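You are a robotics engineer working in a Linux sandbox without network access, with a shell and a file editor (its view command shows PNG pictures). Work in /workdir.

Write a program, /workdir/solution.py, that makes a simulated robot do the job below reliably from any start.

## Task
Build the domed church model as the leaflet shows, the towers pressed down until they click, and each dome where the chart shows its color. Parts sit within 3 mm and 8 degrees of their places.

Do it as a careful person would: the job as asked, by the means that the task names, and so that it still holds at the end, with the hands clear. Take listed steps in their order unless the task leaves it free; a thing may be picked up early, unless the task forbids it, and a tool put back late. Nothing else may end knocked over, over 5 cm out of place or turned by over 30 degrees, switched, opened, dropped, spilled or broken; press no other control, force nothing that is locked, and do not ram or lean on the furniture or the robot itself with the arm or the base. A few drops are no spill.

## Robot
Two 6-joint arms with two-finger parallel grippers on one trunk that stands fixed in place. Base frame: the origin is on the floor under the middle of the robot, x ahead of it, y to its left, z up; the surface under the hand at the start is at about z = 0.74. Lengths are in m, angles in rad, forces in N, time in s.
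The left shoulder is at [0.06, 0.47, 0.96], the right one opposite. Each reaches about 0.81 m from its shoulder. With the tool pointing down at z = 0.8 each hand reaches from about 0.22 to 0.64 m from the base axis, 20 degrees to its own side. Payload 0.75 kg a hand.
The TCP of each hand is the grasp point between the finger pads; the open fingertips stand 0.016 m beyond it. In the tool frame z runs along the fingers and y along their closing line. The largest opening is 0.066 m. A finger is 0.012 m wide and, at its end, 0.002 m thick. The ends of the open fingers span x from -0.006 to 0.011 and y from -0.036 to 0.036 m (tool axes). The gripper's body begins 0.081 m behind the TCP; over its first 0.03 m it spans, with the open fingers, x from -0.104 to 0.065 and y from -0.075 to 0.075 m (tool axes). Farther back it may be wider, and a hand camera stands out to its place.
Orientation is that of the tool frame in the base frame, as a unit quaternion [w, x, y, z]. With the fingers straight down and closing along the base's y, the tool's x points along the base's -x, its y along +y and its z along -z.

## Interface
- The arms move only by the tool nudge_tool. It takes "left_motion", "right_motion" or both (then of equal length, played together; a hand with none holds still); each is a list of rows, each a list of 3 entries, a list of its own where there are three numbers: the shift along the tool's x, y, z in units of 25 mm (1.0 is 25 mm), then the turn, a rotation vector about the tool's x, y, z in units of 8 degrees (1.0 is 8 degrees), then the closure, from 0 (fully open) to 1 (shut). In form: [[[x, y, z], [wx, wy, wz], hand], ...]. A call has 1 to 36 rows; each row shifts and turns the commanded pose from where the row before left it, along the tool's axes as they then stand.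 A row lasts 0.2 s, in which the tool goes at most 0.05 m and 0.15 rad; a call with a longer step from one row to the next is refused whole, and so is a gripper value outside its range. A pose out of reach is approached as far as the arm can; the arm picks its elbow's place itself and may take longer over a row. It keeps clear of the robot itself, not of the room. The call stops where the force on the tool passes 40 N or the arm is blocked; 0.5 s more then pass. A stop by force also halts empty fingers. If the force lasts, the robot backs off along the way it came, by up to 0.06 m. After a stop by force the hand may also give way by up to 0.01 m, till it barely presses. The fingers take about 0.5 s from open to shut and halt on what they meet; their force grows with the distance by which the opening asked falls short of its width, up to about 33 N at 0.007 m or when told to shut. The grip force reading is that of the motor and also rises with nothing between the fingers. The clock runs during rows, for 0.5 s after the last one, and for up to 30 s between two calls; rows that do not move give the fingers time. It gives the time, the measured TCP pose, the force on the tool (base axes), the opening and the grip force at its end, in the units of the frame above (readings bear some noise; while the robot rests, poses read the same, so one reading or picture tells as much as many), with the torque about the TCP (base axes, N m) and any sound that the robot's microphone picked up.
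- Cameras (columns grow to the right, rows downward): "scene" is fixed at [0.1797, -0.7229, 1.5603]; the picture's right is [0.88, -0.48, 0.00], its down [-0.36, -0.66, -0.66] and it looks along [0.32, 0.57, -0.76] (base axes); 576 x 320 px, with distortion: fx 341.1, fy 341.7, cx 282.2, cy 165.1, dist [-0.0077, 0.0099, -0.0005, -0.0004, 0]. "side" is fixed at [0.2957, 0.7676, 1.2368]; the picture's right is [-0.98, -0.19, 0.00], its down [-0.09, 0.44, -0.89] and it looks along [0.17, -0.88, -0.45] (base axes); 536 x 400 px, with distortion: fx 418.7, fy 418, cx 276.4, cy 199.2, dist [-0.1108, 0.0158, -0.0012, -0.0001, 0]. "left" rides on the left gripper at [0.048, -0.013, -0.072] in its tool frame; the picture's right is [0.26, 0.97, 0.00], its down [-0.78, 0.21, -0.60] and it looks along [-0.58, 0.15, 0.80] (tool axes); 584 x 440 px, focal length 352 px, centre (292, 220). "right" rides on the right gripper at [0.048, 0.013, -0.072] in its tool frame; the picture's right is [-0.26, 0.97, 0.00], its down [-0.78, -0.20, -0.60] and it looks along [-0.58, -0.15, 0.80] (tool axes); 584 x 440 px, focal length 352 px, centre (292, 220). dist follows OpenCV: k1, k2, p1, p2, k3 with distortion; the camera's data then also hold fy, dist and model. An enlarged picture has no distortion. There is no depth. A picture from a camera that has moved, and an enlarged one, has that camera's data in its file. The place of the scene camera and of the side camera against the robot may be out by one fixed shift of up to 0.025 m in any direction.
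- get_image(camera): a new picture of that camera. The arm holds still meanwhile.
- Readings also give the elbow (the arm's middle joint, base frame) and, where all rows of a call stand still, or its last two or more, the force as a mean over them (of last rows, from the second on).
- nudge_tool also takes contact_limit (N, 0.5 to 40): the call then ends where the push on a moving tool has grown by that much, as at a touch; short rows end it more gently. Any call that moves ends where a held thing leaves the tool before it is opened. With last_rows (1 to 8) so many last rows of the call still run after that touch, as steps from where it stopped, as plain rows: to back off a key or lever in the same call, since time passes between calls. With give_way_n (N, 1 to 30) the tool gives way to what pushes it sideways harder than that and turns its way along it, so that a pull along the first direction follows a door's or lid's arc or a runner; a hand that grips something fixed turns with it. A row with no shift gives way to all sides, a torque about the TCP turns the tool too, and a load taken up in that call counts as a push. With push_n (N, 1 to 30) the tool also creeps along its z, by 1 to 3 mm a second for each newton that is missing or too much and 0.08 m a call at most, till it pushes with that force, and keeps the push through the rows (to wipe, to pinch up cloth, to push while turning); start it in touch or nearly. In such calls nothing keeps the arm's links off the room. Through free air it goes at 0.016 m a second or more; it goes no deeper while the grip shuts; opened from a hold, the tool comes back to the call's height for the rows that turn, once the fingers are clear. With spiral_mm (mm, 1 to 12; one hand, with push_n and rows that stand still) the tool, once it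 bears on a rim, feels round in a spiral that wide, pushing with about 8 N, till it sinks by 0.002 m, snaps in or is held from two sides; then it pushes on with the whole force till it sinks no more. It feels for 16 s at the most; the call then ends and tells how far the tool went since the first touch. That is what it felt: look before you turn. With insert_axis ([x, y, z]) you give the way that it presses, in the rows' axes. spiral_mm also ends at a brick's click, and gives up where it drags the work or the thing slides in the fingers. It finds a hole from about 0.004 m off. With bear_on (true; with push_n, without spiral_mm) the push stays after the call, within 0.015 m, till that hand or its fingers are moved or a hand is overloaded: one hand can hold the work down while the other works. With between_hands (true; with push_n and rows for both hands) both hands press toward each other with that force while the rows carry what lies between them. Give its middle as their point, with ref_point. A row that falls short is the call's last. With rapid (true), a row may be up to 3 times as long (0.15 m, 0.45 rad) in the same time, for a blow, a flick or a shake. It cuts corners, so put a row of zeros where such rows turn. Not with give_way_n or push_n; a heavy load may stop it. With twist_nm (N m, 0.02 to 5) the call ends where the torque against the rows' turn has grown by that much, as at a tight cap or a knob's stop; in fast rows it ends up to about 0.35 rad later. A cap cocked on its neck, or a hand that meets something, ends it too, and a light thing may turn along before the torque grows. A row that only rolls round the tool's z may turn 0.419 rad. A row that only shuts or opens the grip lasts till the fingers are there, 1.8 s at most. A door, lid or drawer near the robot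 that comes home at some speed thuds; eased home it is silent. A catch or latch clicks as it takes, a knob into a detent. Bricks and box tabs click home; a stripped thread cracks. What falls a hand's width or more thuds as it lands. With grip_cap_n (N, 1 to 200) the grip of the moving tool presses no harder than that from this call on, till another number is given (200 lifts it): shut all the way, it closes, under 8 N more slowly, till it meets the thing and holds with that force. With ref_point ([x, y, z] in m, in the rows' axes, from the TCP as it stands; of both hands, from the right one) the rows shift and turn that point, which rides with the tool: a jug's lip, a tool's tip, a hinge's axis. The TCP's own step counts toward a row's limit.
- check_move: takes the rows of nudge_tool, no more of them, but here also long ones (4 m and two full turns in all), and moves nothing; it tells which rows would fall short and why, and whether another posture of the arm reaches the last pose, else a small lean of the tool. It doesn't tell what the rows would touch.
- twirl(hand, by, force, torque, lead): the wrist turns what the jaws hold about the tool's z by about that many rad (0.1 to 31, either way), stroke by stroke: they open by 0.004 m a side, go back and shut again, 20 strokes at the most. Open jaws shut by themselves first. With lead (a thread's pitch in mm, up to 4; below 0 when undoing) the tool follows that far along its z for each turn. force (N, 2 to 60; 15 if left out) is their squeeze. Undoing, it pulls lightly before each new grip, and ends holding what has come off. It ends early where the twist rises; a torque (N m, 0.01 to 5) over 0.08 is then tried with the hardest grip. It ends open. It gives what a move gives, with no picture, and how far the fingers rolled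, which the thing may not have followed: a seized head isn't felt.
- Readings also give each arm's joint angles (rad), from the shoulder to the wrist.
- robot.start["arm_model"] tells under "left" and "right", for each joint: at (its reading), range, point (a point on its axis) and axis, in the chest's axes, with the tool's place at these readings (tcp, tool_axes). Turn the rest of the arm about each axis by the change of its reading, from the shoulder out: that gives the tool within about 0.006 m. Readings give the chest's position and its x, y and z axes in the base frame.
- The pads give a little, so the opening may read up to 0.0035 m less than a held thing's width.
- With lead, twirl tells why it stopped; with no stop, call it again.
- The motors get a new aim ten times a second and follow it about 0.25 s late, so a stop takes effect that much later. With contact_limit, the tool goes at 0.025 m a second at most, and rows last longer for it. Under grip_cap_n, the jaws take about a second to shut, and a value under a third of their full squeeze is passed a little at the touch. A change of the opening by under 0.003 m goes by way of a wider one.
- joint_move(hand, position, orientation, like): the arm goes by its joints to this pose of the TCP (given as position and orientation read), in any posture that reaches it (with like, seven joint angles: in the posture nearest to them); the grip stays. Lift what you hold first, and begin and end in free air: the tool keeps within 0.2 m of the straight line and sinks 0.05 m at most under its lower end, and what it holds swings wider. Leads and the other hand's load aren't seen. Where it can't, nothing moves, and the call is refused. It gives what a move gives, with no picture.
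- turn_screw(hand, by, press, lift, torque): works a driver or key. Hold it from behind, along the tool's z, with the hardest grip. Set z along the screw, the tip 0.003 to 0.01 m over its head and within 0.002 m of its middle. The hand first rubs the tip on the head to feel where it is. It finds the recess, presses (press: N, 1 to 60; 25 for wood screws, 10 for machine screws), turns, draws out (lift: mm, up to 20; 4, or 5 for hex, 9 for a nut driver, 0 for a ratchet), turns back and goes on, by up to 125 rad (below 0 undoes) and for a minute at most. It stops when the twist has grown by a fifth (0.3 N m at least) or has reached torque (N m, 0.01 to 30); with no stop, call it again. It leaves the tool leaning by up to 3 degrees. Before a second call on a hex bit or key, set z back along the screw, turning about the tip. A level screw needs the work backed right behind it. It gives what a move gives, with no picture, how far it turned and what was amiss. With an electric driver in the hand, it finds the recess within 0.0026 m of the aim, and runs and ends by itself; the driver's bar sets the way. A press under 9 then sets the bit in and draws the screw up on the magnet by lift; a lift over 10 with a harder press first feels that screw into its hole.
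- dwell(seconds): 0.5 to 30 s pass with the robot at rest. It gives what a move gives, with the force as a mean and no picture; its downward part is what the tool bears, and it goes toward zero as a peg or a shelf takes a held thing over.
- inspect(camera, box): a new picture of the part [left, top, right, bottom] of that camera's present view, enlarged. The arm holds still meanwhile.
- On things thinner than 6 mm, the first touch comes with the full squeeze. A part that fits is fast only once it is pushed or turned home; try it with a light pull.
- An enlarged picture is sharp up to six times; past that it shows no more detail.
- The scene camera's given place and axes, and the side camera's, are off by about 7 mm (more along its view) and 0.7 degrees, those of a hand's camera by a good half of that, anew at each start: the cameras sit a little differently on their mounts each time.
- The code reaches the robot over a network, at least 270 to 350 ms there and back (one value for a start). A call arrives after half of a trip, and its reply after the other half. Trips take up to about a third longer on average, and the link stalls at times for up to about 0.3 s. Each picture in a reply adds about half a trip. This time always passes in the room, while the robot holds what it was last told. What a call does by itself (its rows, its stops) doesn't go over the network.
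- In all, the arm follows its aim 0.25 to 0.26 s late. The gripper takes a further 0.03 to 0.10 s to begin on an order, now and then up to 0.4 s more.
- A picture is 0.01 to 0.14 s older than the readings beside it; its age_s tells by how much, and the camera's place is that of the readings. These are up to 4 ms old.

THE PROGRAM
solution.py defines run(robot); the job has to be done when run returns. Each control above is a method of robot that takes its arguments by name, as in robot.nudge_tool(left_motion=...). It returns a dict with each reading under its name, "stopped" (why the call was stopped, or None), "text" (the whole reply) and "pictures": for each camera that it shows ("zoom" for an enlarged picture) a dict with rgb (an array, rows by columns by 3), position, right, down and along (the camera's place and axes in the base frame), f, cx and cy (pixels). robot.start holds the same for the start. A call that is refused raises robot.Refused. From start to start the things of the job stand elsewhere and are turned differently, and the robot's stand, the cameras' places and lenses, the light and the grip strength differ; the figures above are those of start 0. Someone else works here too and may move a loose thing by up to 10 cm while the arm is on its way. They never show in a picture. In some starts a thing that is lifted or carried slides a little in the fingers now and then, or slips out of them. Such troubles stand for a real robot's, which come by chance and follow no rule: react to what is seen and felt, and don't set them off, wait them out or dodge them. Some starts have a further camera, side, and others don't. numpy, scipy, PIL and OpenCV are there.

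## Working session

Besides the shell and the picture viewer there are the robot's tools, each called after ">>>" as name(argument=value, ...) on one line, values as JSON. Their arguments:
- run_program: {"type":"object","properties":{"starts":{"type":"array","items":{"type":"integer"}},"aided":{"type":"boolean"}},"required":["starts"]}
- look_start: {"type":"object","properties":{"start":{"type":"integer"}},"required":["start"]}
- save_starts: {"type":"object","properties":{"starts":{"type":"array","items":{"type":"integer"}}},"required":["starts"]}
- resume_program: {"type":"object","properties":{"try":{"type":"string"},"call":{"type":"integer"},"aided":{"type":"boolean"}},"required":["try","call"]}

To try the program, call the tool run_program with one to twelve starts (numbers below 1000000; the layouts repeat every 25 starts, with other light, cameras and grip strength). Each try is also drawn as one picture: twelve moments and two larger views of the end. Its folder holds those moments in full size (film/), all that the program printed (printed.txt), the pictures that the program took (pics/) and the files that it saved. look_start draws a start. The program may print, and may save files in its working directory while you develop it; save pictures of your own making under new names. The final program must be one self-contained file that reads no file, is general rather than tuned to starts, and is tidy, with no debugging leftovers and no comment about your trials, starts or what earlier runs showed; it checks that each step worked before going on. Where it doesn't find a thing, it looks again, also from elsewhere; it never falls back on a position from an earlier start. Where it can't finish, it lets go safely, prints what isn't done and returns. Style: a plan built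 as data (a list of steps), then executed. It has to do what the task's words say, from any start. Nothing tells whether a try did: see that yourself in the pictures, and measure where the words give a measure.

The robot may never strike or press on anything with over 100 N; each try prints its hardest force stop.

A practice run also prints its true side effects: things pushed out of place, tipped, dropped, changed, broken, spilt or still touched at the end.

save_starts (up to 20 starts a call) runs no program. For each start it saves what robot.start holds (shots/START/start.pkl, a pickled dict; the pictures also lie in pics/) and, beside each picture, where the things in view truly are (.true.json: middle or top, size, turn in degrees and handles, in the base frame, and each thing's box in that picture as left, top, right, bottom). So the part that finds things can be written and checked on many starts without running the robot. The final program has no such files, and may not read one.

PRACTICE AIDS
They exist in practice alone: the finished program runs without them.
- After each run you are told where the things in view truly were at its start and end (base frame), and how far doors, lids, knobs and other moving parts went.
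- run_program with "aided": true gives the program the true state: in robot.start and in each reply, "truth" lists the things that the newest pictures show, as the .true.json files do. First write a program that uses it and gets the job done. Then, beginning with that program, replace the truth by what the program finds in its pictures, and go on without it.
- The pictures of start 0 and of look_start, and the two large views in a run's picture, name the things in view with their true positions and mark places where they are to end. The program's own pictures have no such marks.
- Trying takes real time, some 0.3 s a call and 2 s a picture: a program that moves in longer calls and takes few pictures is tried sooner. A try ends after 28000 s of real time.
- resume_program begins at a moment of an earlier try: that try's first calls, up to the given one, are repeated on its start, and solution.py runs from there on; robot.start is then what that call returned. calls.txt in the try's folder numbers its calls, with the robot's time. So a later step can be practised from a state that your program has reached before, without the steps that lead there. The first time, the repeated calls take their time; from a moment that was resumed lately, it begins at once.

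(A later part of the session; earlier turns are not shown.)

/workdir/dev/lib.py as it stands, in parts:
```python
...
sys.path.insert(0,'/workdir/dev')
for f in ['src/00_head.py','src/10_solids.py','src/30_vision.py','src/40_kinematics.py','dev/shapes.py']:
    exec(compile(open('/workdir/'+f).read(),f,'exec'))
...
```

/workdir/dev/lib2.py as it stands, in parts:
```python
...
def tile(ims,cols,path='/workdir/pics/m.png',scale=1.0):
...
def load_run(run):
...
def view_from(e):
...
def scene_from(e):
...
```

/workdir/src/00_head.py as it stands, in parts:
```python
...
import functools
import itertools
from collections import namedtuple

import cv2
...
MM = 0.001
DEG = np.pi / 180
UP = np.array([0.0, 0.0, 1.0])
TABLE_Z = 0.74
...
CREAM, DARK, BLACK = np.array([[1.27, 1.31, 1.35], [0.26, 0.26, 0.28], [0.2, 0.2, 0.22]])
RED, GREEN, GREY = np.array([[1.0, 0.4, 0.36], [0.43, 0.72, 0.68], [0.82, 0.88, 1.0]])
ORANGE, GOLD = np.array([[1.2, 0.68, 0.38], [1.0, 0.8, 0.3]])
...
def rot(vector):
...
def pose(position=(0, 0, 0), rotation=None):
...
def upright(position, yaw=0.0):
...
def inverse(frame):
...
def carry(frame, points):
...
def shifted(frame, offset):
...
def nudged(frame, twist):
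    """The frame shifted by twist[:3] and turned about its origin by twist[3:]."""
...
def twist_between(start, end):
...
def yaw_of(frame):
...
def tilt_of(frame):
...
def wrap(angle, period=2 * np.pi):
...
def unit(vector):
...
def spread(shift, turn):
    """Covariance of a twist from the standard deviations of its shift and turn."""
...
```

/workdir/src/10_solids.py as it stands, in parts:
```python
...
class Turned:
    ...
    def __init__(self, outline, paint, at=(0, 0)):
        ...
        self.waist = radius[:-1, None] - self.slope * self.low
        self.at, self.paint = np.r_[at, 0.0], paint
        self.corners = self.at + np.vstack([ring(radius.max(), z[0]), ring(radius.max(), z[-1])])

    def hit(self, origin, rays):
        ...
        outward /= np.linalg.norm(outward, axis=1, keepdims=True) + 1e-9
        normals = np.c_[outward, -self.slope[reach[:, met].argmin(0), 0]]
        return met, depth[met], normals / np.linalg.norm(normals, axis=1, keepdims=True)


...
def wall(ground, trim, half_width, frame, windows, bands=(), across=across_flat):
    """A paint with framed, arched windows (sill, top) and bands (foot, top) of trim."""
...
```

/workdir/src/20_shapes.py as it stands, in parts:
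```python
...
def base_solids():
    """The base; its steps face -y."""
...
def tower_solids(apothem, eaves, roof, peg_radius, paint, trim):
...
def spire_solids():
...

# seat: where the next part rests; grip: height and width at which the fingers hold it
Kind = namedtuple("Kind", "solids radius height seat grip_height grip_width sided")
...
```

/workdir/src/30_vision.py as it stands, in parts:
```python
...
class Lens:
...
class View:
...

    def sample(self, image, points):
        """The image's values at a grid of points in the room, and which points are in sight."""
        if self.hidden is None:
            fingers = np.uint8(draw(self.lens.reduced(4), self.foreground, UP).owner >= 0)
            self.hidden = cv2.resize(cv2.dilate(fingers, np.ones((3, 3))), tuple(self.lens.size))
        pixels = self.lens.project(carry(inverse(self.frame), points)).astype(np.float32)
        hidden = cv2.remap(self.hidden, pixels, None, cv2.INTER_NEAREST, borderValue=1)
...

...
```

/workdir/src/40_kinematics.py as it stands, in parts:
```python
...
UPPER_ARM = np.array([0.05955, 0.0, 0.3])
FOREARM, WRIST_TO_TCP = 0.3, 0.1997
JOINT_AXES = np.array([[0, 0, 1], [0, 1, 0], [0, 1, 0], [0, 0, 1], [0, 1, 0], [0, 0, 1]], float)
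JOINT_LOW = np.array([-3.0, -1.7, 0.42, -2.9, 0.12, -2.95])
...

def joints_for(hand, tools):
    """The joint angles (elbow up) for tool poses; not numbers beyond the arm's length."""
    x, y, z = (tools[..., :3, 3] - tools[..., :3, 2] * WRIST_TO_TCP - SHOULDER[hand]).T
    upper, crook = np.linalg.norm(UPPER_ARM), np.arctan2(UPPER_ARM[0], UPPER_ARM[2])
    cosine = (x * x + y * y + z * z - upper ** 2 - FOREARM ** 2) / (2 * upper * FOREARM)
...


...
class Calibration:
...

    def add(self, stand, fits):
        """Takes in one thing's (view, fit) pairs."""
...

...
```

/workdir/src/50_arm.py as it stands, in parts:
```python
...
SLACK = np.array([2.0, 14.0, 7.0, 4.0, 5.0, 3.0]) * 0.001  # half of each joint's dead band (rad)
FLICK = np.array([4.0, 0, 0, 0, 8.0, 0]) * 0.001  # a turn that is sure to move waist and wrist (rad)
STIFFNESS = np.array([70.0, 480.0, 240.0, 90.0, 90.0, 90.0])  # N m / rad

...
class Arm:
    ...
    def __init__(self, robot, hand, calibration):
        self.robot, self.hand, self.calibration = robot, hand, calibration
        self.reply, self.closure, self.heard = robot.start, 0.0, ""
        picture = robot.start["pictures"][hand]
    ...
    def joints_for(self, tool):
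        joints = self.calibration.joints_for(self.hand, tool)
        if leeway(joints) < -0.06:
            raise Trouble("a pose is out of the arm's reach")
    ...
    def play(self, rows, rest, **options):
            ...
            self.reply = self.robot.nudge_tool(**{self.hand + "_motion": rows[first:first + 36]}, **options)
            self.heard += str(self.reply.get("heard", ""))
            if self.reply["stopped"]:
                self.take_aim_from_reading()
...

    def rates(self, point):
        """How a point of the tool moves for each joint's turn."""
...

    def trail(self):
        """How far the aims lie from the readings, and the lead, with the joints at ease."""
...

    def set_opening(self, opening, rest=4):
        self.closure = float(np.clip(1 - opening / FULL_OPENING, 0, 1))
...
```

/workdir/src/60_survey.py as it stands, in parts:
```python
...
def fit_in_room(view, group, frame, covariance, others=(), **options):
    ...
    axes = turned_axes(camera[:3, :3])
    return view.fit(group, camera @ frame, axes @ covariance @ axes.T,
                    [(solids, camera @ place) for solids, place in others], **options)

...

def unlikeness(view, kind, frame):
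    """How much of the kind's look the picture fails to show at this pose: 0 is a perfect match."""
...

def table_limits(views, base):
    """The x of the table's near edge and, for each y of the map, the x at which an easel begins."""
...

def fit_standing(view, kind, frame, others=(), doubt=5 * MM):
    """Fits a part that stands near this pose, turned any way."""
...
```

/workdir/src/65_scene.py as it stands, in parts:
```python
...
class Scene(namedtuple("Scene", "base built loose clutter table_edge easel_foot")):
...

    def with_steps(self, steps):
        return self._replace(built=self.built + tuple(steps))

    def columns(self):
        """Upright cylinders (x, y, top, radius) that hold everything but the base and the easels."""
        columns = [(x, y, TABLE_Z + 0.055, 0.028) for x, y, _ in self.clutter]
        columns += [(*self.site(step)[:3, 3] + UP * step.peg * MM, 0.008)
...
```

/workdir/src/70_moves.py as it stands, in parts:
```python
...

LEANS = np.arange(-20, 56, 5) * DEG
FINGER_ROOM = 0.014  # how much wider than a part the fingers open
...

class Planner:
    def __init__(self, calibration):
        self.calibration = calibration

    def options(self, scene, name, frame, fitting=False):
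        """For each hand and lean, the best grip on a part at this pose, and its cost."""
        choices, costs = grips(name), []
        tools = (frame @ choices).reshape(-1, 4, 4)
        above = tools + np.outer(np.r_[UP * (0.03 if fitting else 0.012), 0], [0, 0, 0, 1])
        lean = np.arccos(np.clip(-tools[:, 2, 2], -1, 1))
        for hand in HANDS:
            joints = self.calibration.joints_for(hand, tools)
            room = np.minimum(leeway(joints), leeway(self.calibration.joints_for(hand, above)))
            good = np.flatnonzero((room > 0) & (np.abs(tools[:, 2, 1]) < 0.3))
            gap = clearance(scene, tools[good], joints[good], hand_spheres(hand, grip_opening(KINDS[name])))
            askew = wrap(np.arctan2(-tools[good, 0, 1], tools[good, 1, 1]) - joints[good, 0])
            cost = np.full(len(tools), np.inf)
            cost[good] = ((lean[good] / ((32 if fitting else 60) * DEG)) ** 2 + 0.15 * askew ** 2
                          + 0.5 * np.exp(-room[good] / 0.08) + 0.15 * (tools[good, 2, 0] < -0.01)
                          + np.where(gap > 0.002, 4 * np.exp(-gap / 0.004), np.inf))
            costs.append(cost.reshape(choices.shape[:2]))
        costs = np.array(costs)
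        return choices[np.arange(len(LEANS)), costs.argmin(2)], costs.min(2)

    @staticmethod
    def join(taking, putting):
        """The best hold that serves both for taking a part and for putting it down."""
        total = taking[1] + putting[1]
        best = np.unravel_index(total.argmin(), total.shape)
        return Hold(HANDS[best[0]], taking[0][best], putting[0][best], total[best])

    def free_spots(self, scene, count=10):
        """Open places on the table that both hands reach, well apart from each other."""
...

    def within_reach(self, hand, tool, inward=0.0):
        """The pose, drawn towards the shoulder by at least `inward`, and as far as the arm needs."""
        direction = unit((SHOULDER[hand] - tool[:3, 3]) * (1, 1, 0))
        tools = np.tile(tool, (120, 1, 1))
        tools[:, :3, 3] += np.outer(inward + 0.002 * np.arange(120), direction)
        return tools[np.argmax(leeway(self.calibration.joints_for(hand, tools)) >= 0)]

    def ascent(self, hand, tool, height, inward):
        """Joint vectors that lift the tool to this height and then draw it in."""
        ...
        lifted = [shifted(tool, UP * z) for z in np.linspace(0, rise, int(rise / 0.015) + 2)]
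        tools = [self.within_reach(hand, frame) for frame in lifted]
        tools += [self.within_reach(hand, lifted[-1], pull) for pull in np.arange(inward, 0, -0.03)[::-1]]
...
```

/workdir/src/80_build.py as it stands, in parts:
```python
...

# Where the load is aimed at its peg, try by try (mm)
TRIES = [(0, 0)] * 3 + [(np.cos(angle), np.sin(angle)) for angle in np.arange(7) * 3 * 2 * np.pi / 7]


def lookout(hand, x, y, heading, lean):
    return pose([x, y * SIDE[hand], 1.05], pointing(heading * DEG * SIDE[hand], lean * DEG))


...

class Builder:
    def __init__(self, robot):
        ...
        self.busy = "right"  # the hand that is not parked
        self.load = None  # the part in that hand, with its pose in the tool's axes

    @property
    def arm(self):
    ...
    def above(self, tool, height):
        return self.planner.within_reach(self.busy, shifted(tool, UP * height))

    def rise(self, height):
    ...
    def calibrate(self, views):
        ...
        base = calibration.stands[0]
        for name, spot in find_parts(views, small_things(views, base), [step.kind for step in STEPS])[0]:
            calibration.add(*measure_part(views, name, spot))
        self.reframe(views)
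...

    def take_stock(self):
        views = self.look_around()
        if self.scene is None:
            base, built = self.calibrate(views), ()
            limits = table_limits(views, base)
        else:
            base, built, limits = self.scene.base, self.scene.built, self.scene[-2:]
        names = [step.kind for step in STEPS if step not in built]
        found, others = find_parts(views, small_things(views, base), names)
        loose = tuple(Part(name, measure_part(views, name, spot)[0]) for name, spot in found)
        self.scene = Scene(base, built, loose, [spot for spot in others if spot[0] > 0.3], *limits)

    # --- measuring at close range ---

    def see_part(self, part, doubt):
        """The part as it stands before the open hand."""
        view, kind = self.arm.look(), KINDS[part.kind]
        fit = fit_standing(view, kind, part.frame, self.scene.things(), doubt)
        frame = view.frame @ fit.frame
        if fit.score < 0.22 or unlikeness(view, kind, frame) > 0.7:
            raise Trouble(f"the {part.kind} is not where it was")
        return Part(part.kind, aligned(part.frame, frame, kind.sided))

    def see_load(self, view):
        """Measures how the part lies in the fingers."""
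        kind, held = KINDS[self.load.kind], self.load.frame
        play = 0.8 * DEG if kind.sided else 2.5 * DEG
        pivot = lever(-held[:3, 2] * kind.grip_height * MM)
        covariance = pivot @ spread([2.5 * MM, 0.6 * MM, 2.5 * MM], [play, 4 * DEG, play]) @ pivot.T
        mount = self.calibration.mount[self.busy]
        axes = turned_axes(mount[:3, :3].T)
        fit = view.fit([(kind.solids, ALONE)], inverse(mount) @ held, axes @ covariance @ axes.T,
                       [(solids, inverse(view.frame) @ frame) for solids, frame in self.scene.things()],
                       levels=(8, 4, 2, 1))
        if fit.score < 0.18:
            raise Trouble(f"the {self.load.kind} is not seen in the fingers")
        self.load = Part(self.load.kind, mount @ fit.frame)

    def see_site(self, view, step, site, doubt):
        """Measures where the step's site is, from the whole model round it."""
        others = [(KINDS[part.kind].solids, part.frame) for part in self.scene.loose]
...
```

```bash
cd /workdir && python - <<'E'
def sub(p,old,new,cnt=1):
    s=open(p).read(); assert s.count(old)>=1,(p,old); open(p,'w').write(s.replace(old,new,cnt))
def between(p,a,b,new):
    s=open(p).read(); i=s.index(a); j=s.index(b,i) if b else len(s); open(p,'w').write(s[:i]+new+s[j:])

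# ---- solids: smooth shading
sub('src/10_solids.py','''        self.at, self.paint = np.r_[at, 0.0], paint
''','''        self.at, self.paint, self.smooth = np.r_[at, 0.0], paint, len(outline) > 5
''')
sub('src/10_solids.py','''        normals = np.c_[outward, -self.slope[reach[:, met].argmin(0), 0]]
''','''        slope = self.slope[reach[:, met].argmin(0), 0]
        if self.smooth:
            slope = np.interp(z + depth[met] * rays[met, 2], (self.low + self.high)[1:-1, 0] / 2,
                              self.slope[1:-1, 0])
        normals = np.c_[outward, -slope]
''')

# ---- kinematics
sub('src/40_kinematics.py','''FOREARM, WRIST_TO_TCP = 0.3, 0.1997
''','''FOREARM, WRIST_TO_TCP, ARM_LENGTH = 0.3, 0.1997, 0.6035
''')
sub('src/40_kinematics.py','''def joints_for(hand, tools):
    """The joint angles (elbow up) for tool poses; not numbers beyond the arm's length."""
    x, y, z = (tools[..., :3, 3] - tools[..., :3, 2] * WRIST_TO_TCP - SHOULDER[hand]).T
''','''def shoulder_to_wrist(hand, tools):
    return tools[..., :3, 3] - tools[..., :3, 2] * WRIST_TO_TCP - SHOULDER[hand]


def within_length(hand, tool):
    """The pose, leaned just enough to bring the wrist within the arm's length."""
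    wrist = shoulder_to_wrist(hand, tool)
    excess, axis = max(np.linalg.norm(wrist) - ARM_LENGTH, 0), np.cross(tool[:3, 2], unit(wrist))
    return nudged(tool, np.r_[0, 0, 0, axis * excess / (WRIST_TO_TCP * (axis @ axis + 0.01))])


def joints_for(hand, tools):
    """The joint angles (elbow up) for tool poses; not numbers beyond the arm's length."""
    x, y, z = shoulder_to_wrist(hand, tools).T
''')
sub('src/40_kinematics.py','''    def add(self, stand, fits):''','''    def within_reach(self, hand, tool, inward=0.0):
        """The pose, drawn towards the shoulder by at least `inward`, and as far as the arm needs."""
        direction = unit((SHOULDER[hand] - tool[:3, 3]) * (1, 1, 0))
        tools = np.tile(tool, (120, 1, 1))
        tools[:, :3, 3] += np.outer(inward + 0.002 * np.arange(120), direction)
        return tools[np.argmax(leeway(self.joints_for(hand, tools)) >= 0)]

    def add(self, stand, fits):''')

# ---- arm
p='src/50_arm.py'
sub(p,'''FLICK = np.array([4.0, 0, 0, 0, 8.0, 0]) * 0.001  # a turn that is sure to move waist and wrist (rad)
''','')
sub(p,'''        joints = self.calibration.joints_for(self.hand, tool)
        if leeway''','''        joints = self.calibration.joints_for(self.hand, self.calibration.within_reach(self.hand, tool))
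        if leeway''')
between(p,'    def rates(self, point):','    def trail(self):','''    def descend(self, point, goal, beyond):
        """Steers a point of the tool down to the goal, and `beyond` it unless the hand bears on something.

        The joints stick and slip, so it goes in small steps, each with a small correction.
        """
        axes, friction = rot(UP * azimuth(self.hand, goal)), 1.0
        careful = 2.4 * np.linalg.norm((goal - SHOULDER[self.hand])[:2]) ** 2 / STIFFNESS[1]
        for _ in range(60):
            out, across, height = (carry(self.tool(), point) - goal) @ axes
            push = self.reply[self.hand + "_ft_force"][2]
            if height > 3 * MM:
                friction = np.clip(push, friction, 6)
            if height < -beyond or push > friction + 3.5:
                return
            step = np.array([0.3 * out, 0.7 * across * (abs(across) > 0.35 * MM), 2 * MM])
            if height < 3 * MM:
                step[2] = min(step[2], careful)
            if height < -MM:
                step[:2] = 0
            elif np.hypot(out, across) > 0.9 * MM + abs(height) / 4:
                step[2] /= 3
            self.play(list(self.rows_to(within_length(self.hand, shifted(self.aim, -axes @ step)))), 1)

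''')
sub(p,'''        self.reply, self.closure, self.heard = robot.start, 0.0, ""''','''        self.reply, self.closure, self.heard = robot.start, 0.0, []''')
sub(p,'''            self.heard += str(self.reply.get("heard", ""))
''','''            self.heard += re.findall("[a-z]+", str(self.reply.get("heard", "")))
''')
sub('src/00_head.py','import itertools\n','import itertools\nimport re\n')

# ---- kinds
p='src/20_shapes.py'
between(p,'# seat: where the next part rests',None,'''# seat: where the next part rests; grip: height and width at which the fingers hold it;
# sided: it is eight-sided, not round; slant: how its axis rises when it lies on its side (degrees)
Kind = namedtuple("Kind", "solids radius height seat grip_height grip_width sided slant")

SHORT_WALL = wall(CREAM * 0.95, RED, 2.2, 1.3, [(8, 27)], [(2.7, 4)])
TALL_WALL = wall(RED, CREAM * 0.95, 2.7, 1.4, [(9, 24), (35.5, 50.5)], [(3, 4.6), (31, 32.6)])
CENTRAL_WALL = wall(ORANGE, CREAM * 0.95, 3.1, 1.6, [(8, 20), (31, 43), (54, 66)],
                    [(2.8, 4.8), (25.2, 27.2), (47.6, 49.6)])
SMALL_DOMES = {"pink": (1.25, 0.85, 1.05), "purple": (0.7, 0.5, 0.95),
               "teal": (0.35, 0.85, 0.92), "yellow": (1.3, 1.1, 0.4)}
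LARGE_DOMES = {"orange": (1.0, 0.68, 0.36), "blue": (0.5, 0.65, 1.1),
               "green": (0.6, 0.82, 0.4), "red": (1.1, 0.6, 0.58)}

BASE = base_solids()
KINDS = {
    "short tower": Kind(tower_solids(14.3, 38, 46, 3.4, SHORT_WALL, RED), 16.3, 55, 46, 26, 28.6, True, 1),
    "tall tower": Kind(tower_solids(17.1, 58.5, 67.5, 4.9, TALL_WALL, CREAM * 0.95),
                       19.4, 76.5, 67.5, 44, 34.2, True, 1),
    "central tower": Kind(tower_solids(20.3, 76, 85, 6.6, CENTRAL_WALL, CREAM * 0.95),
                          22.8, 94, 85, 62, 40.6, True, 1),
    "tent spire": Kind(spire_solids(), 15.5, 67, 57.5, 10, 28.6, True, -7),
    "tree": Kind(tree_solids(), 16.5, 44, None, 23, 32, False, 12),
    "gold dome": Kind(dome_solids(11.4, 46, 7.4, GOLD), 11.5, 46, None, 20, 23, False, 12),
    **{f"{name} dome": Kind(dome_solids(14.3, 52, 9.5, colour), 14.5, 52, None, 22, 29, False, 12)
       for name, colour in SMALL_DOMES.items()},
    **{f"{name} dome": Kind(dome_solids(18.1, 60, 12, colour), 18, 60, None, 24, 36, False, 12)
       for name, colour in LARGE_DOMES.items()},
}


''')

# ---- vision: what hides the table
p='src/30_vision.py'
sub(p,'''        if self.hidden is None:
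            fingers = np.uint8(draw(self.lens.reduced(4), self.foreground, UP).owner >= 0)
            self.hidden = cv2.resize(cv2.dilate(fingers, np.ones((3, 3))), tuple(self.lens.size))
        pixels''','''        if self.hidden is None:
            self.hide([])
        pixels''')
sub(p,'''    def sample(self, image, points):''','''    def in_axes(self, things):
        """Things placed in the room, in the camera's axes."""
        return [(solids, inverse(self.frame) @ place) for solids, place in things]

    def hide(self, things):
        """From now on, what lies behind these things or the fingers counts as out of sight."""
        covered = np.uint8(draw(self.lens.reduced(4), self.in_axes(things) + self.foreground, UP).owner >= 0)
        self.hidden = cv2.resize(cv2.dilate(covered, np.ones((3, 3))), tuple(self.lens.size))

    def sample(self, image, points):''')

# ---- survey
p='src/60_survey.py'
sub(p,'''    return view.fit(group, camera @ frame, axes @ covariance @ axes.T,
                    [(solids, camera @ place) for solids, place in others], **options)''','''    return view.fit(group, camera @ frame, axes @ covariance @ axes.T, view.in_axes(others), **options)''')
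between(p,'def unlikeness(view, kind, frame):','def table_limits','''def unlikeness(view, kind, frame, others=(), play=2):
    """How much of the kind's look the picture fails to show within `play` pixels of this pose.

    It is 0 for a perfect match, and about 1 where the picture shows only the other things.
    """
    part, others = view.in_axes([(kind.solids, frame)]), view.in_axes(others)
    factor = 2 if part[0][1][2, 3] > 0.2 else 4
    sketch = view.sketch(factor, part, others, 4 + play)
    if sketch is None:
        return 1.0
    lens, low, drawing = sketch
    seen = view.level(factor)[1][low[1]:low[1] + lens.size[1], low[0]:low[0] + lens.size[0]]
    drawn, inner = features(drawing.colour, 1.2), np.s_[play:-play, play:-play]
    empty = features(draw(lens, others, view.frame[2, :3]).colour, 1.2) if others else CHANNELS.sum(1)
    near = cv2.dilate(np.uint8(drawing.owner == 0), np.ones((5, 5))) * (drawing.owner <= len(others))
    mask = near[inner][..., None] * np.float32([0.6, 1, 1])
    misfit = cv2.matchTemplate(cv2.GaussianBlur(seen, (0, 0), 0.9), drawn[inner], cv2.TM_SQDIFF, mask=mask)
    return (misfit.min() + 0.01) / ((((drawn - empty)[inner] * mask) ** 2).sum() + 0.01)


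''')
between(p,'def fit_standing(',None,'''def is_lying(frame):
    return tilt_of(frame) > 45 * DEG


def lying_at(kind, spot, heading):
    """The pose of a part on its side, with its bulk over the spot and its top towards the heading."""
    rotation = rot(UP * heading) @ rot([0, (90 - kind.slant) * DEG, 0])
    rise = kind.grip_width / 2 - rotation[2, 2] * kind.grip_height
    return pose(spot + (UP * rise - rotation[:, 2] * (1, 1, 0) * 0.45 * kind.height) * MM, rotation)


def fit_part(view, kind, frame, others=(), doubt=5 * MM):
    """Fits a part that stands or lies near this pose."""
    levels = (4, 2, 1) if (inverse(view.frame) @ frame)[2, 3] < 0.22 else (2, 2, 1)
    pivot, tilt = lever(-frame[:3, 2] * kind.grip_height * MM), (5 if is_lying(frame) else 0.6) * DEG
    covariance = pivot @ spread([doubt, doubt, 2 * MM], [tilt, tilt, 10 * DEG]) @ pivot.T
    turns = (0, 15, -15) if kind.sided and not is_lying(frame) else (0,)
    return max((fit_in_room(view, [(kind.solids, ALONE)], frame @ upright(np.zeros(3), turn * DEG),
                            covariance, others, levels=levels) for turn in turns), key=lambda fit: fit.score)


def nearest_views(views, spot, count=5):
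    views = [view for view in views if in_sight(view, spot, 0.06)]
    return sorted(views, key=lambda view: np.linalg.norm(view.frame[:3, 3] - spot))[:count]


def is_there(views, name, frame, others):
    """Whether the views show the part at this pose; so too if none of them could."""
    looks = [unlikeness(view, KINDS[name], frame, others) for view in nearest_views(views, frame[:3, 3])]
    return np.median(looks or 0) < 0.75


def likeliest_pose(views, name, spot, fallen):
    """The unlikeness and pose with which the part best explains the thing at the spot."""
    kind, views = KINDS[name], nearest_views(views, spot)

    def rated(frame, views, play):
        return np.median([unlikeness(view, kind, frame, play=play) for view in views] or 1), frame

    options = [rated(pose(spot), views, 4 if fallen else 2)]
    if fallen:
        rough = [rated(lying_at(kind, spot, heading * DEG), views[:3], 4) for heading in range(0, 360, 20)]
        options += [rated(frame, views, 4) for _, frame in sorted(rough, key=lambda pair: pair[0])[:3]]
    return min(options, key=lambda pair: pair[0])


def find_parts(views, spots, names, fallen=False, clutter=()):
    """Gives each of the named parts the spot that looks most like it; also the spots left over."""
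    looks = {name: [likeliest_pose(views, name, spot, fallen) for spot in spots] for name in set(names)}
    costs = np.full((len(names), len(spots) + len(names)), 0.5)
    for column, spot in enumerate(spots):
        known = any(np.linalg.norm(spot - other) < 0.02 for other in clutter)
        costs[:, column] = [looks[name][column][0] * (1 + known) for name in names]
    columns = linear_sum_assignment(np.log(costs))[1]
    return ([(name, looks[name][column][1]) for name, column in zip(names, columns) if column < len(spots)],
            [spot for column, spot in enumerate(spots) if column not in columns])


def measure_part(views, name, frame):
    """The pose of a part on the table that is near this one, and its (view, fit) pairs."""
    kind = KINDS[name]
    fits = [(view, fit_part(view, kind, frame)) for view in nearest_views(views, frame[:3, 3])]
    fits = [(view, fit) for view, fit in fits if fit.score > 0.25]
    if not fits:
        return frame, []
    frames, weights = np.array([view.frame @ fit.frame for view, fit in fits]), [fit.score ** 2 for _, fit in fits]
    if is_lying(frame):
        middle = np.median([carry(frame, UP * 0.45 * kind.height * MM) for frame in frames], 0)
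        return lying_at(kind, np.r_[middle[:2], TABLE_Z], np.arctan2(*(weights @ frames[:, :3, 2])[1::-1])), fits
    yaw = np.angle(weights @ np.exp(8j * np.array([yaw_of(frame) for frame in frames]))) / 8
    return on_table(upright(np.median(frames[:, :3, 3], 0), yaw)), fits


''')

# ---- scene
p='src/65_scene.py'
sub(p,'''    def with_steps(self, steps):
        return self._replace(built=self.built + tuple(steps))
''','''    def with_steps(self, steps):
        return self._replace(built=self.built + tuple(steps))

    def without_step(self, step):
        return self._replace(built=tuple(other for other in self.built if other != step))
''')
open(p,'a').write('''

def base_in(views, scene):
    """The base's pose: near where it was if the views bear that out, else wherever its deck shows."""
    near = nearest_views(views, scene.base[:3, 3], 6)
    fits = [(view, fit_in_room(view, scene.model(), scene.base, spread(6 * MM, 2 * DEG))) for view in near]
    if np.median([fit.score for _, fit in fits]) < 0.35:
        fits = find_base(views)
    if not fits:
        raise Trouble("the base is not in sight")
    twists = [twist_between(scene.base, view.frame @ fit.frame) for view, fit in fits]
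    return on_table(nudged(scene.base, np.median(twists, 0)))


def revised(scene, views, first):
    """The scene as the views show it now: what is gone is struck out, and looked for on the table."""
    if not first:
        scene = scene._replace(base=base_in(views, scene))
    for step in scene.built:
        if not is_there(views, step.kind, scene.site(step), scene.without_step(step).things()):
            scene = scene.without_step(step)
    for part in scene.loose:
        if not is_there(views, *part, scene.without(part).things()):
            scene = scene.without(part)
    missing = Counter(step.kind for step in STEPS if step not in scene.built)
    missing -= Counter(part.kind for part in scene.loose)
    for view in views:
        view.hide([] if first else scene.things())
    spots = [spot for spot in small_things(views, scene.base)
             if all(np.linalg.norm(spot - part.frame[:3, 3]) > 0.025 for part in scene.loose)]
    found, others = find_parts(views, spots, list(missing.elements()), not first, scene.clutter)
    found = tuple(Part(name, measure_part(views, name, frame)[0]) for name, frame in found)
    return scene._replace(loose=scene.loose + found, clutter=[spot for spot in others if spot[0] > 0.3])


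''')
sub('src/00_head.py','from collections import namedtuple','from collections import Counter, namedtuple')

# ---- planner
p='src/70_moves.py'
sub(p,'LEANS = np.arange(-20, 56, 5) * DEG','LEANS = np.r_[-45, -40, -20:56:5, 80, 95] * DEG  # the steepest ones serve for parts that have fallen over')
between(p,'class Planner:','    @staticmethod','''class Planner:
    def __init__(self, calibration):
        self.calibration = calibration
        self.failures = []  # (hand, tool pose) of grips that have not worked

    def effort(self, scene, hand, name, tools, fitting):
        """What it costs to have the open hand at each of these poses; fitting a part asks more."""
        above = tools + np.outer(np.r_[UP * (0.03 if fitting else 0.012), 0], [0, 0, 0, 1])
        lean = np.arccos(np.clip(-tools[:, 2, 2], -1, 1))
        joints = self.calibration.joints_for(hand, tools)
        room = np.minimum(leeway(joints), leeway(self.calibration.joints_for(hand, above)))
        cost = np.full(len(tools), np.inf)
        good = np.flatnonzero((room > 0) & (lean < 60 * DEG) & (np.abs(tools[:, 2, 1]) < 0.3))
        tools, joints, lean, room = tools[good], joints[good], lean[good], room[good]
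        gap = clearance(scene, tools, joints, hand_spheres(hand, grip_opening(KINDS[name])))
        askew = wrap(np.arctan2(-tools[:, 0, 1], tools[:, 1, 1]) - joints[:, 0])
        cost[good] = ((lean / ((32 if fitting else 60) * DEG)) ** 2 + 0.15 * askew ** 2
                      + 0.4 * np.exp(-room / 0.08) + 0.15 * (tools[:, 2, 0] < -0.01)
                      + (0.8 if fitting else 0.3) * np.exp((JOINT_LOW[2] - joints[:, 2]) / 0.15)
                      + np.where(gap > 0.002, 4 * np.exp(-gap / 0.004), np.inf)
                      + sum((np.abs(tools - tool).max((1, 2)) < 0.1) * (np.abs(tools - tool)[:, :3, 3].max(1) < 0.015)
                            for other, tool in self.failures if other == hand))
        return cost

    def options(self, scene, name, frame, fitting=False):
        """For each hand and lean, the best grip on a part at this pose, and its cost."""
        choices = grips(name)
        costs = np.array([self.effort(scene, hand, name, (frame @ choices).reshape(-1, 4, 4), fitting)
                          for hand in HANDS]).reshape(2, *choices.shape[:2])
        return choices[np.arange(len(LEANS)), costs.argmin(2)], costs.min(2)

''')
between(p,'    def within_reach(self, hand','    def ascent(','''    def way_aside(self, scene, hand, load):
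        """The hold and the pose with which the part in the hand can be set down."""
        frames = np.array([upright(spot, yaw * DEG) for spot in self.free_spots(scene) for yaw in range(0, 360, 15)])
        costs = self.effort(scene, hand, load.kind, frames.reshape(-1, 4, 4) @ inverse(load.frame), False)
        if costs.min(initial=np.inf) == np.inf:
            raise Trouble(f"there is no room to set the {load.kind} down")
        return Hold(hand, None, inverse(load.frame), costs.min()), frames[costs.argmin()]

''')
s=open(p).read().replace('self.within_reach(','self.calibration.within_reach('); open(p,'w').write(s+'\n')

# ---- builder
p='src/80_build.py'
between(p,'# Where the load is aimed','def lookout','''# Where the load is aimed at its peg, try by try (mm)
TRIES = [(0, 0)] * 2 + [(radius * np.cos(angle), radius * np.sin(angle))
                        for radius, count in ((1.0, 5), (2.0, 7)) for angle in np.arange(count) * 4 * np.pi / count]
MOST_SETBACKS = 14


''')
sub(p,'''        return self.planner.within_reach(self.busy, shifted(tool, UP * height))
''','''        return self.calibration.within_reach(self.busy, shifted(tool, UP * height))

    def hover(self, tool, height):
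        """Goes to this height over the pose, from above, so that the joints are set for going on down."""
        self.arm.slide(self.above(tool, height + 0.012))
        self.arm.slide(self.above(tool, height), 0.01)
''')
sub(p,'''        for name, spot in find_parts(views, small_things(views, base), [step.kind for step in STEPS])[0]:
            calibration.add(*measure_part(views, name, spot))''','''        for name, frame in find_parts(views, small_things(views, base), [step.kind for step in STEPS])[0]:
            calibration.add(*measure_part(views, name, frame))''')
between(p,'    def take_stock(self):',None,'''    def take_stock(self):
        views, first = self.look_around(), self.scene is None
        if first:
            base = self.calibrate(views)
            self.scene = Scene(base, (), (), [], *table_limits(views, base))
        self.scene = revised(self.scene, views, first)

    # --- measuring at close range ---

    def see_part(self, part, doubt):
        """The part as it is before the open hand."""
        view, kind, others = self.arm.look(), KINDS[part.kind], self.scene.without(part).things()
        fit = fit_part(view, kind, part.frame, others, doubt)
        frame = view.frame @ fit.frame
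        if fit.score < 0.18 or unlikeness(view, kind, frame, others) > 0.7:
            raise Trouble(f"the {part.kind} is not where it was")
        return Part(part.kind, aligned(part.frame, frame, kind.sided))

    def see_load(self, view):
        """Measures how the part lies in the fingers; False if that cannot be made out."""
        kind, held = KINDS[self.load.kind], self.load.frame
        play = 0.8 * DEG if kind.sided else 2.5 * DEG
        pivot, spin = lever(-held[:3, 2] * kind.grip_height * MM), np.r_[0, 0, 0, held[:3, 2]]
        covariance = (pivot @ spread([2.5 * MM, 0.6 * MM, 2.5 * MM], [play, 4 * DEG, play]) @ pivot.T
                      + np.outer(spin, spin) * (0 if kind.sided else 15 * DEG) ** 2)
        mount = self.calibration.mount[self.busy]
        axes = turned_axes(mount[:3, :3].T)
        fit = view.fit([(kind.solids, ALONE)], inverse(mount) @ held, axes @ covariance @ axes.T,
                       view.in_axes(self.scene.things()), levels=(8, 4, 2, 1))
        if fit.score > 0.15:
            self.load = Part(self.load.kind, mount @ fit.frame)
        return fit.score > 0.15

    def see_site(self, view, step, site, doubt):
        """Measures where the step's site is, from as much of the model as the view shows."""
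        others = [(KINDS[part.kind].solids, part.frame) for part in self.scene.loose]
        if self.load:
            others.append((KINDS[self.load.kind].solids, self.arm.tool() @ self.load.frame))
        model = [(solids, inverse(site_in_base(step)) @ place) for solids, place in self.scene.model()]
        fit = fit_in_room(view, model, site, spread(doubt, [0.4 * DEG, 0.4 * DEG, doubt / 0.2]), others,
                          levels=(4, 2, 1) if doubt > 2 * MM else (2, 1))
        if fit.score < 0.15:
            if fit.seen > 600:
                raise Trouble("the base is not where it was")
            return site
        site = view.frame @ fit.frame
        self.scene = self.scene._replace(base=on_table(on_table(site) @ inverse(site_in_base(step))))
        return site

    # --- handling ---

    def check_grip(self):
        if abs(self.arm.opening() + 0.0015 - KINDS[self.load.kind].grip_width * MM) > 0.005:
            raise Trouble(f"the {self.load.kind} is not held as it should be")

    def reach_for(self, part, take):
        """Brings the open fingers down round the part; gives the part as seen from close by."""
        arm, kind = self.arm, KINDS[part.kind]
        part = self.see_part(part, 5 * MM)
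        allowed = 0.3 * min(kind.grip_height - 4, 9) * MM
        for attempt in range(4):
            self.hover(part.frame @ take, 0.014)
            part = self.see_part(part, 2 * MM)
            goal = carry(part.frame, UP * kind.grip_height * MM)
            pads = carry(inverse(part.frame @ take), goal)
            arm.descend(pads, goal, -allowed * 0.8)
            miss = carry(arm.tool(), pads) - goal
            if np.hypot(*miss[:2]) < 1.8 * MM and abs(miss[2]) < allowed * (1 + attempt / 5):
                return part
        raise Trouble(f"the fingers do not get round the {part.kind}")

    def pick(self, part, hold):
        self.use(hold.hand)
        arm, kind, scene = self.arm, KINDS[part.kind], self.scene
        arm.set_opening(grip_opening(kind), rest=1)
        self.go(self.above(part.frame @ hold.take, standoff(part)))
        self.scene, self.attempt = scene.without(part), part.frame @ hold.take
        try:
            part = self.reach_for(part, hold.take)
        except Trouble:
            self.scene = scene
            raise
        held = inverse(arm.tool()) @ part.frame
        arm.set_opening(kind.grip_width * MM + 0.003, rest=2)
        arm.set_opening(0, rest=5)
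        self.load = Part(part.kind, shifted(held, [0, -carry(held, UP * kind.grip_height * MM)[1], 0]))
        self.rise(0.03)
        self.check_grip()

    def carrying(self, target):
        """The tool's pose that puts the load at the target."""
        frame = aligned(self.arm.tool() @ self.load.frame, target, KINDS[self.load.kind].sided)
        return frame @ inverse(self.load.frame)

    def load_over(self, target):
        """The load's pose in the target's axes."""
        return inverse(target) @ self.arm.tool() @ self.load.frame

    def let_go(self):
        """Opens the fingers and lifts them clear; gives the part as it was left."""
        part = Part(self.load.kind, self.arm.tool() @ self.load.frame)
        self.arm.set_opening(self.arm.opening() + FINGER_ROOM + 0.001)
        self.load = None
        self.rise(standoff(part) - 0.012)
        return part

    def set_down(self, hold, frame):
        arm = self.arm
        self.go(self.above(frame @ hold.put, 0.04))
        self.hover(self.carrying(frame), 0.012 if self.see_load(arm.look()) else 0.03)
        trail = arm.trail()
        arm.descend(self.load.frame[:3, 3], frame[:3, 3], 0.012)
        arm.relax(trail)
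        part = self.let_go()
        part = Part(part.kind, part.frame if is_lying(frame) else on_table(part.frame))
        self.scene = self.scene.with_part(self.see_part(part, 3 * MM))

    def sight_on(self, step, site, doubt):
        self.check_grip()
        view = self.arm.look()
        if not self.see_load(view):
            raise Trouble(f"the {step.kind} cannot be made out in the fingers")
        return self.see_site(view, step, site, doubt)

    def thread(self, step, site):
        """Lowers the load on to its peg, with a new aim whenever it lands on top."""
        arm, peg = self.arm, step.peg * MM
        for aside in TRIES:
            self.hover(self.carrying(site), peg + 0.015)
            site = self.sight_on(step, site, 1.2 * MM)
            if tilt_of(self.load_over(site)) > 2.5 * DEG:
                self.hover(self.carrying(site), peg + 0.015)
            trail = arm.trail()
            arm.descend(self.load.frame[:3, 3], carry(site, np.r_[aside, step.peg] * MM), peg + 0.003)
            if self.load_over(site)[2, 3] < peg - 0.004:
                return site, trail
            arm.relax(trail)
            self.rise(0.012)
        raise Trouble(f"the {step.kind} does not go on to its peg")

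    def mount(self, hold, step):
        arm, site, clicks = self.arm, self.scene.site(step), step.kind.endswith("tower")
        self.go(self.above(site @ hold.put, step.peg * MM + 0.04))
        self.attempt, arm.heard = site @ hold.put, []
        site, trail = self.thread(step, self.sight_on(step, site, 4 * MM))
        for _ in range(6 if clicks else 2):
            if not (arm.clicked() if clicks else self.load_over(site)[2, 3] < 1.5 * MM):
                arm.press(4)
        arm.relax(trail)
        if clicks and not arm.clicked():
            raise Trouble(f"the {step.kind} does not click")
        self.let_go()
        self.check_mounted(step, site, clicks and not arm.clicked())

    def check_mounted(self, step, site, sprung):
        """Counts the step as done if its part sits well; else the part is to be taken anew."""
        view, kind = self.arm.look(), KINDS[step.kind]
        before, self.scene = self.scene, self.scene.with_steps([step])
        site = self.see_site(view, step, site, 2 * MM)
        fit = fit_in_room(view, [(kind.solids, ALONE)], site, spread(2.5 * MM, 2 * DEG), before.things())
        frame = view.frame @ fit.frame
        if unlikeness(view, kind, frame, before.things()) > 0.75:
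            raise Trouble(f"the {step.kind} is not seen in its place")
        off = inverse(site) @ frame
        if sprung or np.linalg.norm(off[:3, 3]) > 3.5 * MM or tilt_of(off) > 7 * DEG:
            self.scene = before.with_part(Part(step.kind, aligned(site, frame, kind.sided)))
            raise Trouble(f"the {step.kind} does not sit well")

    # --- the job ---

    def clear_hand(self):
        """Gets the hand empty and out from among the parts."""
        if self.load and self.arm.opening() > 0.003:
            self.rise(0.035)
            self.set_down(*self.planner.way_aside(self.scene, self.busy, self.load))
        elif self.scene:
            self.load = None
            self.rise(0.05)

    def work(self):
        """Looks the table over and does the steps that are left; True once it sees that none is."""
        self.take_stock()
        if len(self.scene.built) == len(STEPS):
            return True
        for stage in PLAN:
            while todo := [step for step in stage if step not in self.scene.built]:
                part, hold, goal = self.planner.next_move(self.scene, todo)
                self.pick(part, hold)
                if isinstance(goal, Step):
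                    self.mount(hold, goal)
                else:
                    self.set_down(hold, goal)
                self.attempt = None
        return False

    def build(self):
        troubled = False
        for _ in range(MOST_SETBACKS):
            try:
                if troubled:
                    self.clear_hand()
                troubled = False
                if self.work():
                    return
            except Trouble as trouble:
                print("Setback:", trouble)
                troubled = True
                if self.attempt is not None:
                    self.planner.failures.append((self.busy, self.attempt))
                self.attempt = None


def run(robot):
    Builder(robot).build()
''')
sub(p,'''        self.load = None  # the part in that hand, with its pose in the tool's axes
''','''        self.load = None  # the part in that hand, with its pose in the tool's axes
        self.attempt = None  # the pose at which that hand is trying to take or fit a part
''')
sub(p,'''class Builder:''','''def standoff(part):
    """How far over its grip the fingers are well clear of the part."""
    kind = KINDS[part.kind]
    return (kind.radius if is_lying(part.frame) else kind.height - kind.grip_height) * MM + 0.035


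class Builder:''')
sub('src/50_arm.py','''    def set_opening(self''','''    def clicked(self):
        """Whether a part has been heard to snap home, and not to pop out again."""
        return [sound for sound in self.heard if sound in ("snap", "pop")][-1:] == ["snap"]

    def set_opening(self''')
E
cat > dev/trace.py <<'E'


# ---- tracing (development only)
import pickle,time,traceback,resource
np.set_printoptions(precision=1,suppress=True,linewidth=220)
_L=[]; _S={'n':-1,'b':None,'fits':[],'un':[]}
def _plain(sc): return sc and (sc.base,[STEPS.index(s) for s in sc.built],[tuple(p) for p in sc.loose],sc.clutter,sc.table_edge,sc.easel_foot)
def _say(*a): print('%4.0f'%max(x.reply['t'] for x in _S['b'].arms.values()),*a,flush=True)
def _tw(a,b):
    e=twist_between(a,b); return '(%.1f %.1f %.1f|%.1f %.1f %.1f)'%(*e[:3]/MM,*e[3:]/DEG)
def _wrap(cls,name,after=None,before=None):
    f=getattr(cls,name)
    def g(self,*a,**k):
        m=before(self,*a,**k) if before else None
        r=f(self,*a,**k)
        if after: after(self,m,r,*a,**k)
        return r
    setattr(cls,name,g)
def _view(self,m,v,P):
    b=_S['b']; _S['n']+=1
    _L.append(dict(n=_S['n'],hand=self.hand,jpg=cv2.imencode('.jpg',P['rgb'],[cv2.IMWRITE_JPEG_QUALITY,93,cv2.IMWRITE_JPEG_SAMPLING_FACTOR,0x111111])[1],lens=(P['f'],P['cx'],P['cy']),white=np.median(P['rgb'].reshape(-1,3)[::50]/np.maximum(v.colour.reshape(-1,3)[::50],1e-3),0),frame=v.frame,joints=v.joints,opening=self.opening(),
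        mount=self.calibration.mount[self.hand],scene=_plain(b.scene),load=b.load and tuple(b.load),calls=[],t=self.reply['t']))
_wrap(Arm,'view_of',_view)
def _look(self):
    r=self.robot.get_image(camera=self.hand); v=self.view_of(r['pictures'][self.hand]); _L[-1]['truth']=r.get('truth'); return v
Arm.look=_look
_wrap(View,'fit',lambda s,m,r,*a,**k:_S['fits'].append(r) or _S['fits'].__delitem__(slice(0,-5)))
_un=unlikeness
def unlikeness(*a,**k):
    r=_un(*a,**k); _S['un']=_S['un'][-5:]+[r]; return r
_it=is_there
def is_there(views,name,frame,others):
    _S['un']=[]; r=_it(views,name,frame,others); _S.setdefault('there',[]).append('%s%s:%.2f/%d'%('' if r else 'GONE ',name[:4],np.median(_S['un'] or 0),len(_S['un']))); return r
_wrap(Builder,'__init__',before=lambda s,*a:_S.update(b=s))
def _sp(s,m,r,part,doubt):
    _say('  #%d part'%_S['n'],_tw(part.frame,r.frame),'s%.2f u%.2f'%(max(f.score for f in _S['fits'][-(3 if KINDS[part.kind].sided and not is_lying(part.frame) else 1):]),_S['un'][-1])); _L[-1]['calls'].append(('part',tuple(part),r.frame))
_wrap(Builder,'see_part',_sp)
def _sl(s,m,r,view):
    a,b=m.frame,s.load.frame; g=UP*KINDS[m.kind].grip_height*MM
    _say('  #%d load'%_S['n'],(carry(b,g)-carry(a,g))/MM,'tilt',np.cross(a[:3,2],b[:3,2])/DEG,'s%.2f w%.1f'%(_S['fits'][-1].score,s.arm.opening()/MM)); _L[-1]['calls'].append(('load',tuple(m),s.load.frame))
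_wrap(Builder,'see_load',_sl,lambda s,v:s.load)
def _ss(s,m,r,view,step,site,doubt):
    _S['site']=r; _say('  #%d site'%_S['n'],_tw(site,r),'s%.2f n%d'%(_S['fits'][-1].score,_S['fits'][-1].seen)); _L[-1]['calls'].append(('site',STEPS.index(step),site,doubt,r))
_wrap(Builder,'see_site',_ss)
_F=lambda s:'F%s %s'%(np.round(s.reply[s.hand+'_ft_force']).astype(int),s.reply.get('heard') or '')
def _off(s):
    b=_S['b']; st=_S.get('site'); 
    if st is None or not b.load: return ''
    e=(s.tool()@b.load.frame)[:3,3]-st[:3,3]; az=azimuth(s.hand,st[:3,3]); e=rot(-UP*az)@e/MM
    return 'foot r%.1f t%.1f z%.1f'%tuple(e)
def _db(s,point,goal,beyond): _S['hop']=(point,goal,[]); _pl(s,0,0)
def _da(s,m,r,*a):
    l=np.array(_S['hop'][2]); _S['hop']=None; i=np.argmax(l[:,2]<1.5) if (l[:,2]<1.5).any() else -1
    _say('    descend n%d land r%.1f t%.1f | end r%.1f t%.1f z%.1f | free %.1f F%.1f'%(len(l),*l[i,:2],*l[-1,:3],l[l[:,2]>3,3].max(initial=-9),l[-1,3]),*s.heard[-2:]); _S.setdefault('stairs',[]).append((_S['n'],l))
_wrap(Arm,'descend',_da,_db)
def _pl(s,m,r,*a,**k):
    if _S.get('hop'): p,g,l=_S['hop']; l.append([*rot(-UP*azimuth(s.hand,g))@(carry(s.tool(),p)-g)/MM,s.reply[s.hand+'_ft_force'][2]])
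    h=s.reply.get('heard')
    if h and h!='snap' and a: _say('    HEARD',h)
_wrap(Arm,'play',_pl)
def _cm(s,m,r,step,*a):
    f=_S['fits'][-1]; o=inverse(_S['site'])@_L[-1]['frame']@f.frame; _say('  #%d mounted s%.2f u%.2f'%(_S['n'],f.score,_S['un'][-1]),o[:3,3]/MM,'tilt %.1f'%(tilt_of(o)/DEG))
_wrap(Builder,'check_mounted',_cm)
_wrap(Arm,'press',lambda s,m,r,f:_say('    press',f,_off(s),_F(s)),lambda s,f:s.tool())
_wrap(Builder,'pick',None,lambda s,p,h:_S.update(site=None) or _say('PICK',p.kind,'LYING'*is_lying(p.frame),(p.frame[:2,3]/MM).round(),h.hand,'lean %.0f cost %.1f'%(np.arctan2(h.take[2,0],-h.take[2,2])/DEG,h.cost)))
_wrap(Builder,'mount',None,lambda s,h,st:_say('MOUNT',st.kind,(s.scene.site(st)[:3,3]/MM).round()))
_wrap(Builder,'set_down',None,lambda s,h,F:_say('SET DOWN',(F[:2,3]/MM).round(),'LYING'*is_lying(F)))
_wrap(Builder,'take_stock',lambda s,m,r:_say('STOCK #%d base'%_S['n'],(s.scene.base[:2,3]/MM).round(),'%.0f'%(yaw_of(s.scene.base)/DEG),len(s.scene.built),'built',len(s.scene.loose),'loose',[p.kind for p in s.scene.loose if is_lying(p.frame)],len(s.scene.clutter),'clutter',*_S.pop('there',[])) or _dump())
_T=Trouble.__init__
def _ti(s,*a): _T(s,*a); _S['hop']=None; _S['b'] and _say('TROUBLE',str(a[0])[:90],'#%d'%_S['n'],'scores',[round(float(f.score),2) for f in _S['fits'][-3:]],'u',np.round(_S['un'][-1:],2).tolist(),'tool',(_S['b'].arm.tool()[:3,3]/MM).round(),'w%.1f'%(_S['b'].arm.opening()/MM))
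Trouble.__init__=_ti
def _dump(): pickle.dump((_L,_S['b'].calibration.__dict__|{'sightings':[]},_S.get('stairs'),_plain(_S['b'].scene)),open('log.pkl','wb'))
_run=run
def run(robot):
    import sys; out=sys.stdout; sys.stdout=open('trace.txt','w'); t0=time.time()
    try: _run(robot)
    except Exception: traceback.print_exc(file=sys.stdout); raise
    finally:
        sys.stdout.close(); sys.stdout=out; b=_S['b']; _dump()
        T=open('trace.txt').read().split('\n')
        print('built',b.scene and len(b.scene.built),'pics',len(_L),'real %.0fs cpu %.0fs mem %d'%(time.time()-t0,time.process_time(),resource.getrusage(0).ru_maxrss/1e3),*[l[:60] for l in T if 'TROUBLE' in l or 'Not done' in l][:5],sep='; ')
E
cat > dev/short.py <<'E'


def _build(self):
    self.take_stock()
    far=lambda st:max(st,key=lambda s:self.scene.site(s)[0,3])
    for stage in [[far(s)] for s in (PLAN[0],PLAN[3])]:
        for k in range(4):
            todo=[step for step in stage if step not in self.scene.built]
            if not todo: break
            try:
                part, hold, goal = self.planner.next_move(self.scene, todo)
                self.pick(part, hold)
                if isinstance(goal, Step): self.mount(hold, goal)
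                else: self.set_down(hold, goal)
            except Trouble as t:
                self.clear_hand(); self.take_stock()
    self.take_stock()
Builder.build=_build
E
cat > dev/t_rev.py <<'E'
exec(open('dev/lib2.py').read())
L,c=load_run('025_start5'); V=[view_from(e) for e in L[42:58]]; sc=scene_from(L[57]); t=time.time()
_it=is_there
def is_there(views,name,frame,others):
    l=[unlikeness(view, KINDS[name], frame, others) for view in nearest_views(views, frame[:3, 3])]; print(name,np.round(l,2)); return _it(views,name,frame,others)
s2=revised(sc,V,False); print(time.time()-t,len(s2.built),[(p.kind,p.frame[:3,3],is_lying(p.frame)) for p in s2.loose[-2:]],len(s2.loose),len(s2.clutter))
P=Planner(c); t=time.time(); print(P.next_move(s2,PLAN[0][:2])[1].cost,time.time()-t)
E
python dev/t_rev.py; dev/build.sh dev/short.py dev/trace.py
```

```text
short tower [0.11 0.13 0.12 0.12 0.29]
tall tower [0.11 0.14 0.07 0.09 0.1 ]
central tower [0.07 0.05 0.05 0.07 0.1 ]
short tower [0.19 0.11 0.27 0.12 0.24]
short tower [0.14 0.13 0.23 0.21]
short tower [0.18 0.13 0.14 0.12 0.14]
tall tower [0.12 0.19 0.15 0.15 0.11]
tall tower [0.08 0.1  0.11 0.09 0.08]
tall tower [0.1  0.13 0.12 0.14 0.13]
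purple dome [0.08 0.07 0.09 0.08 0.09]
pink dome [0.27 0.21 0.2  0.24 0.26]
yellow dome [0.99 0.94 0.94 0.96 2.02]
teal dome [0.07 0.07 0.06 0.12 0.13]
orange dome [0.07 0.1  0.11 0.1  0.09]
green dome [0.11 0.09 0.1  0.17]
blue dome [0.13 0.13 0.15 0.19 0.22]
red dome [0.15 0.12 0.18 0.2  0.18]
tent spire [0.06 0.1  0.15 0.18 0.08]
tree [0.06 0.08 0.07 0.07 0.07]
gold dome [0.13 0.13 0.13 0.11 0.16]
4.113713264465332 3 [('gold dome', array([ 0.562, -0.42 ,  0.74 ]), np.False_), ('yellow dome', array([ 0.684, -0.283,  0.74 ]), np.False_)] 17 6
0.36508986067863114 0.13473105430603027
```

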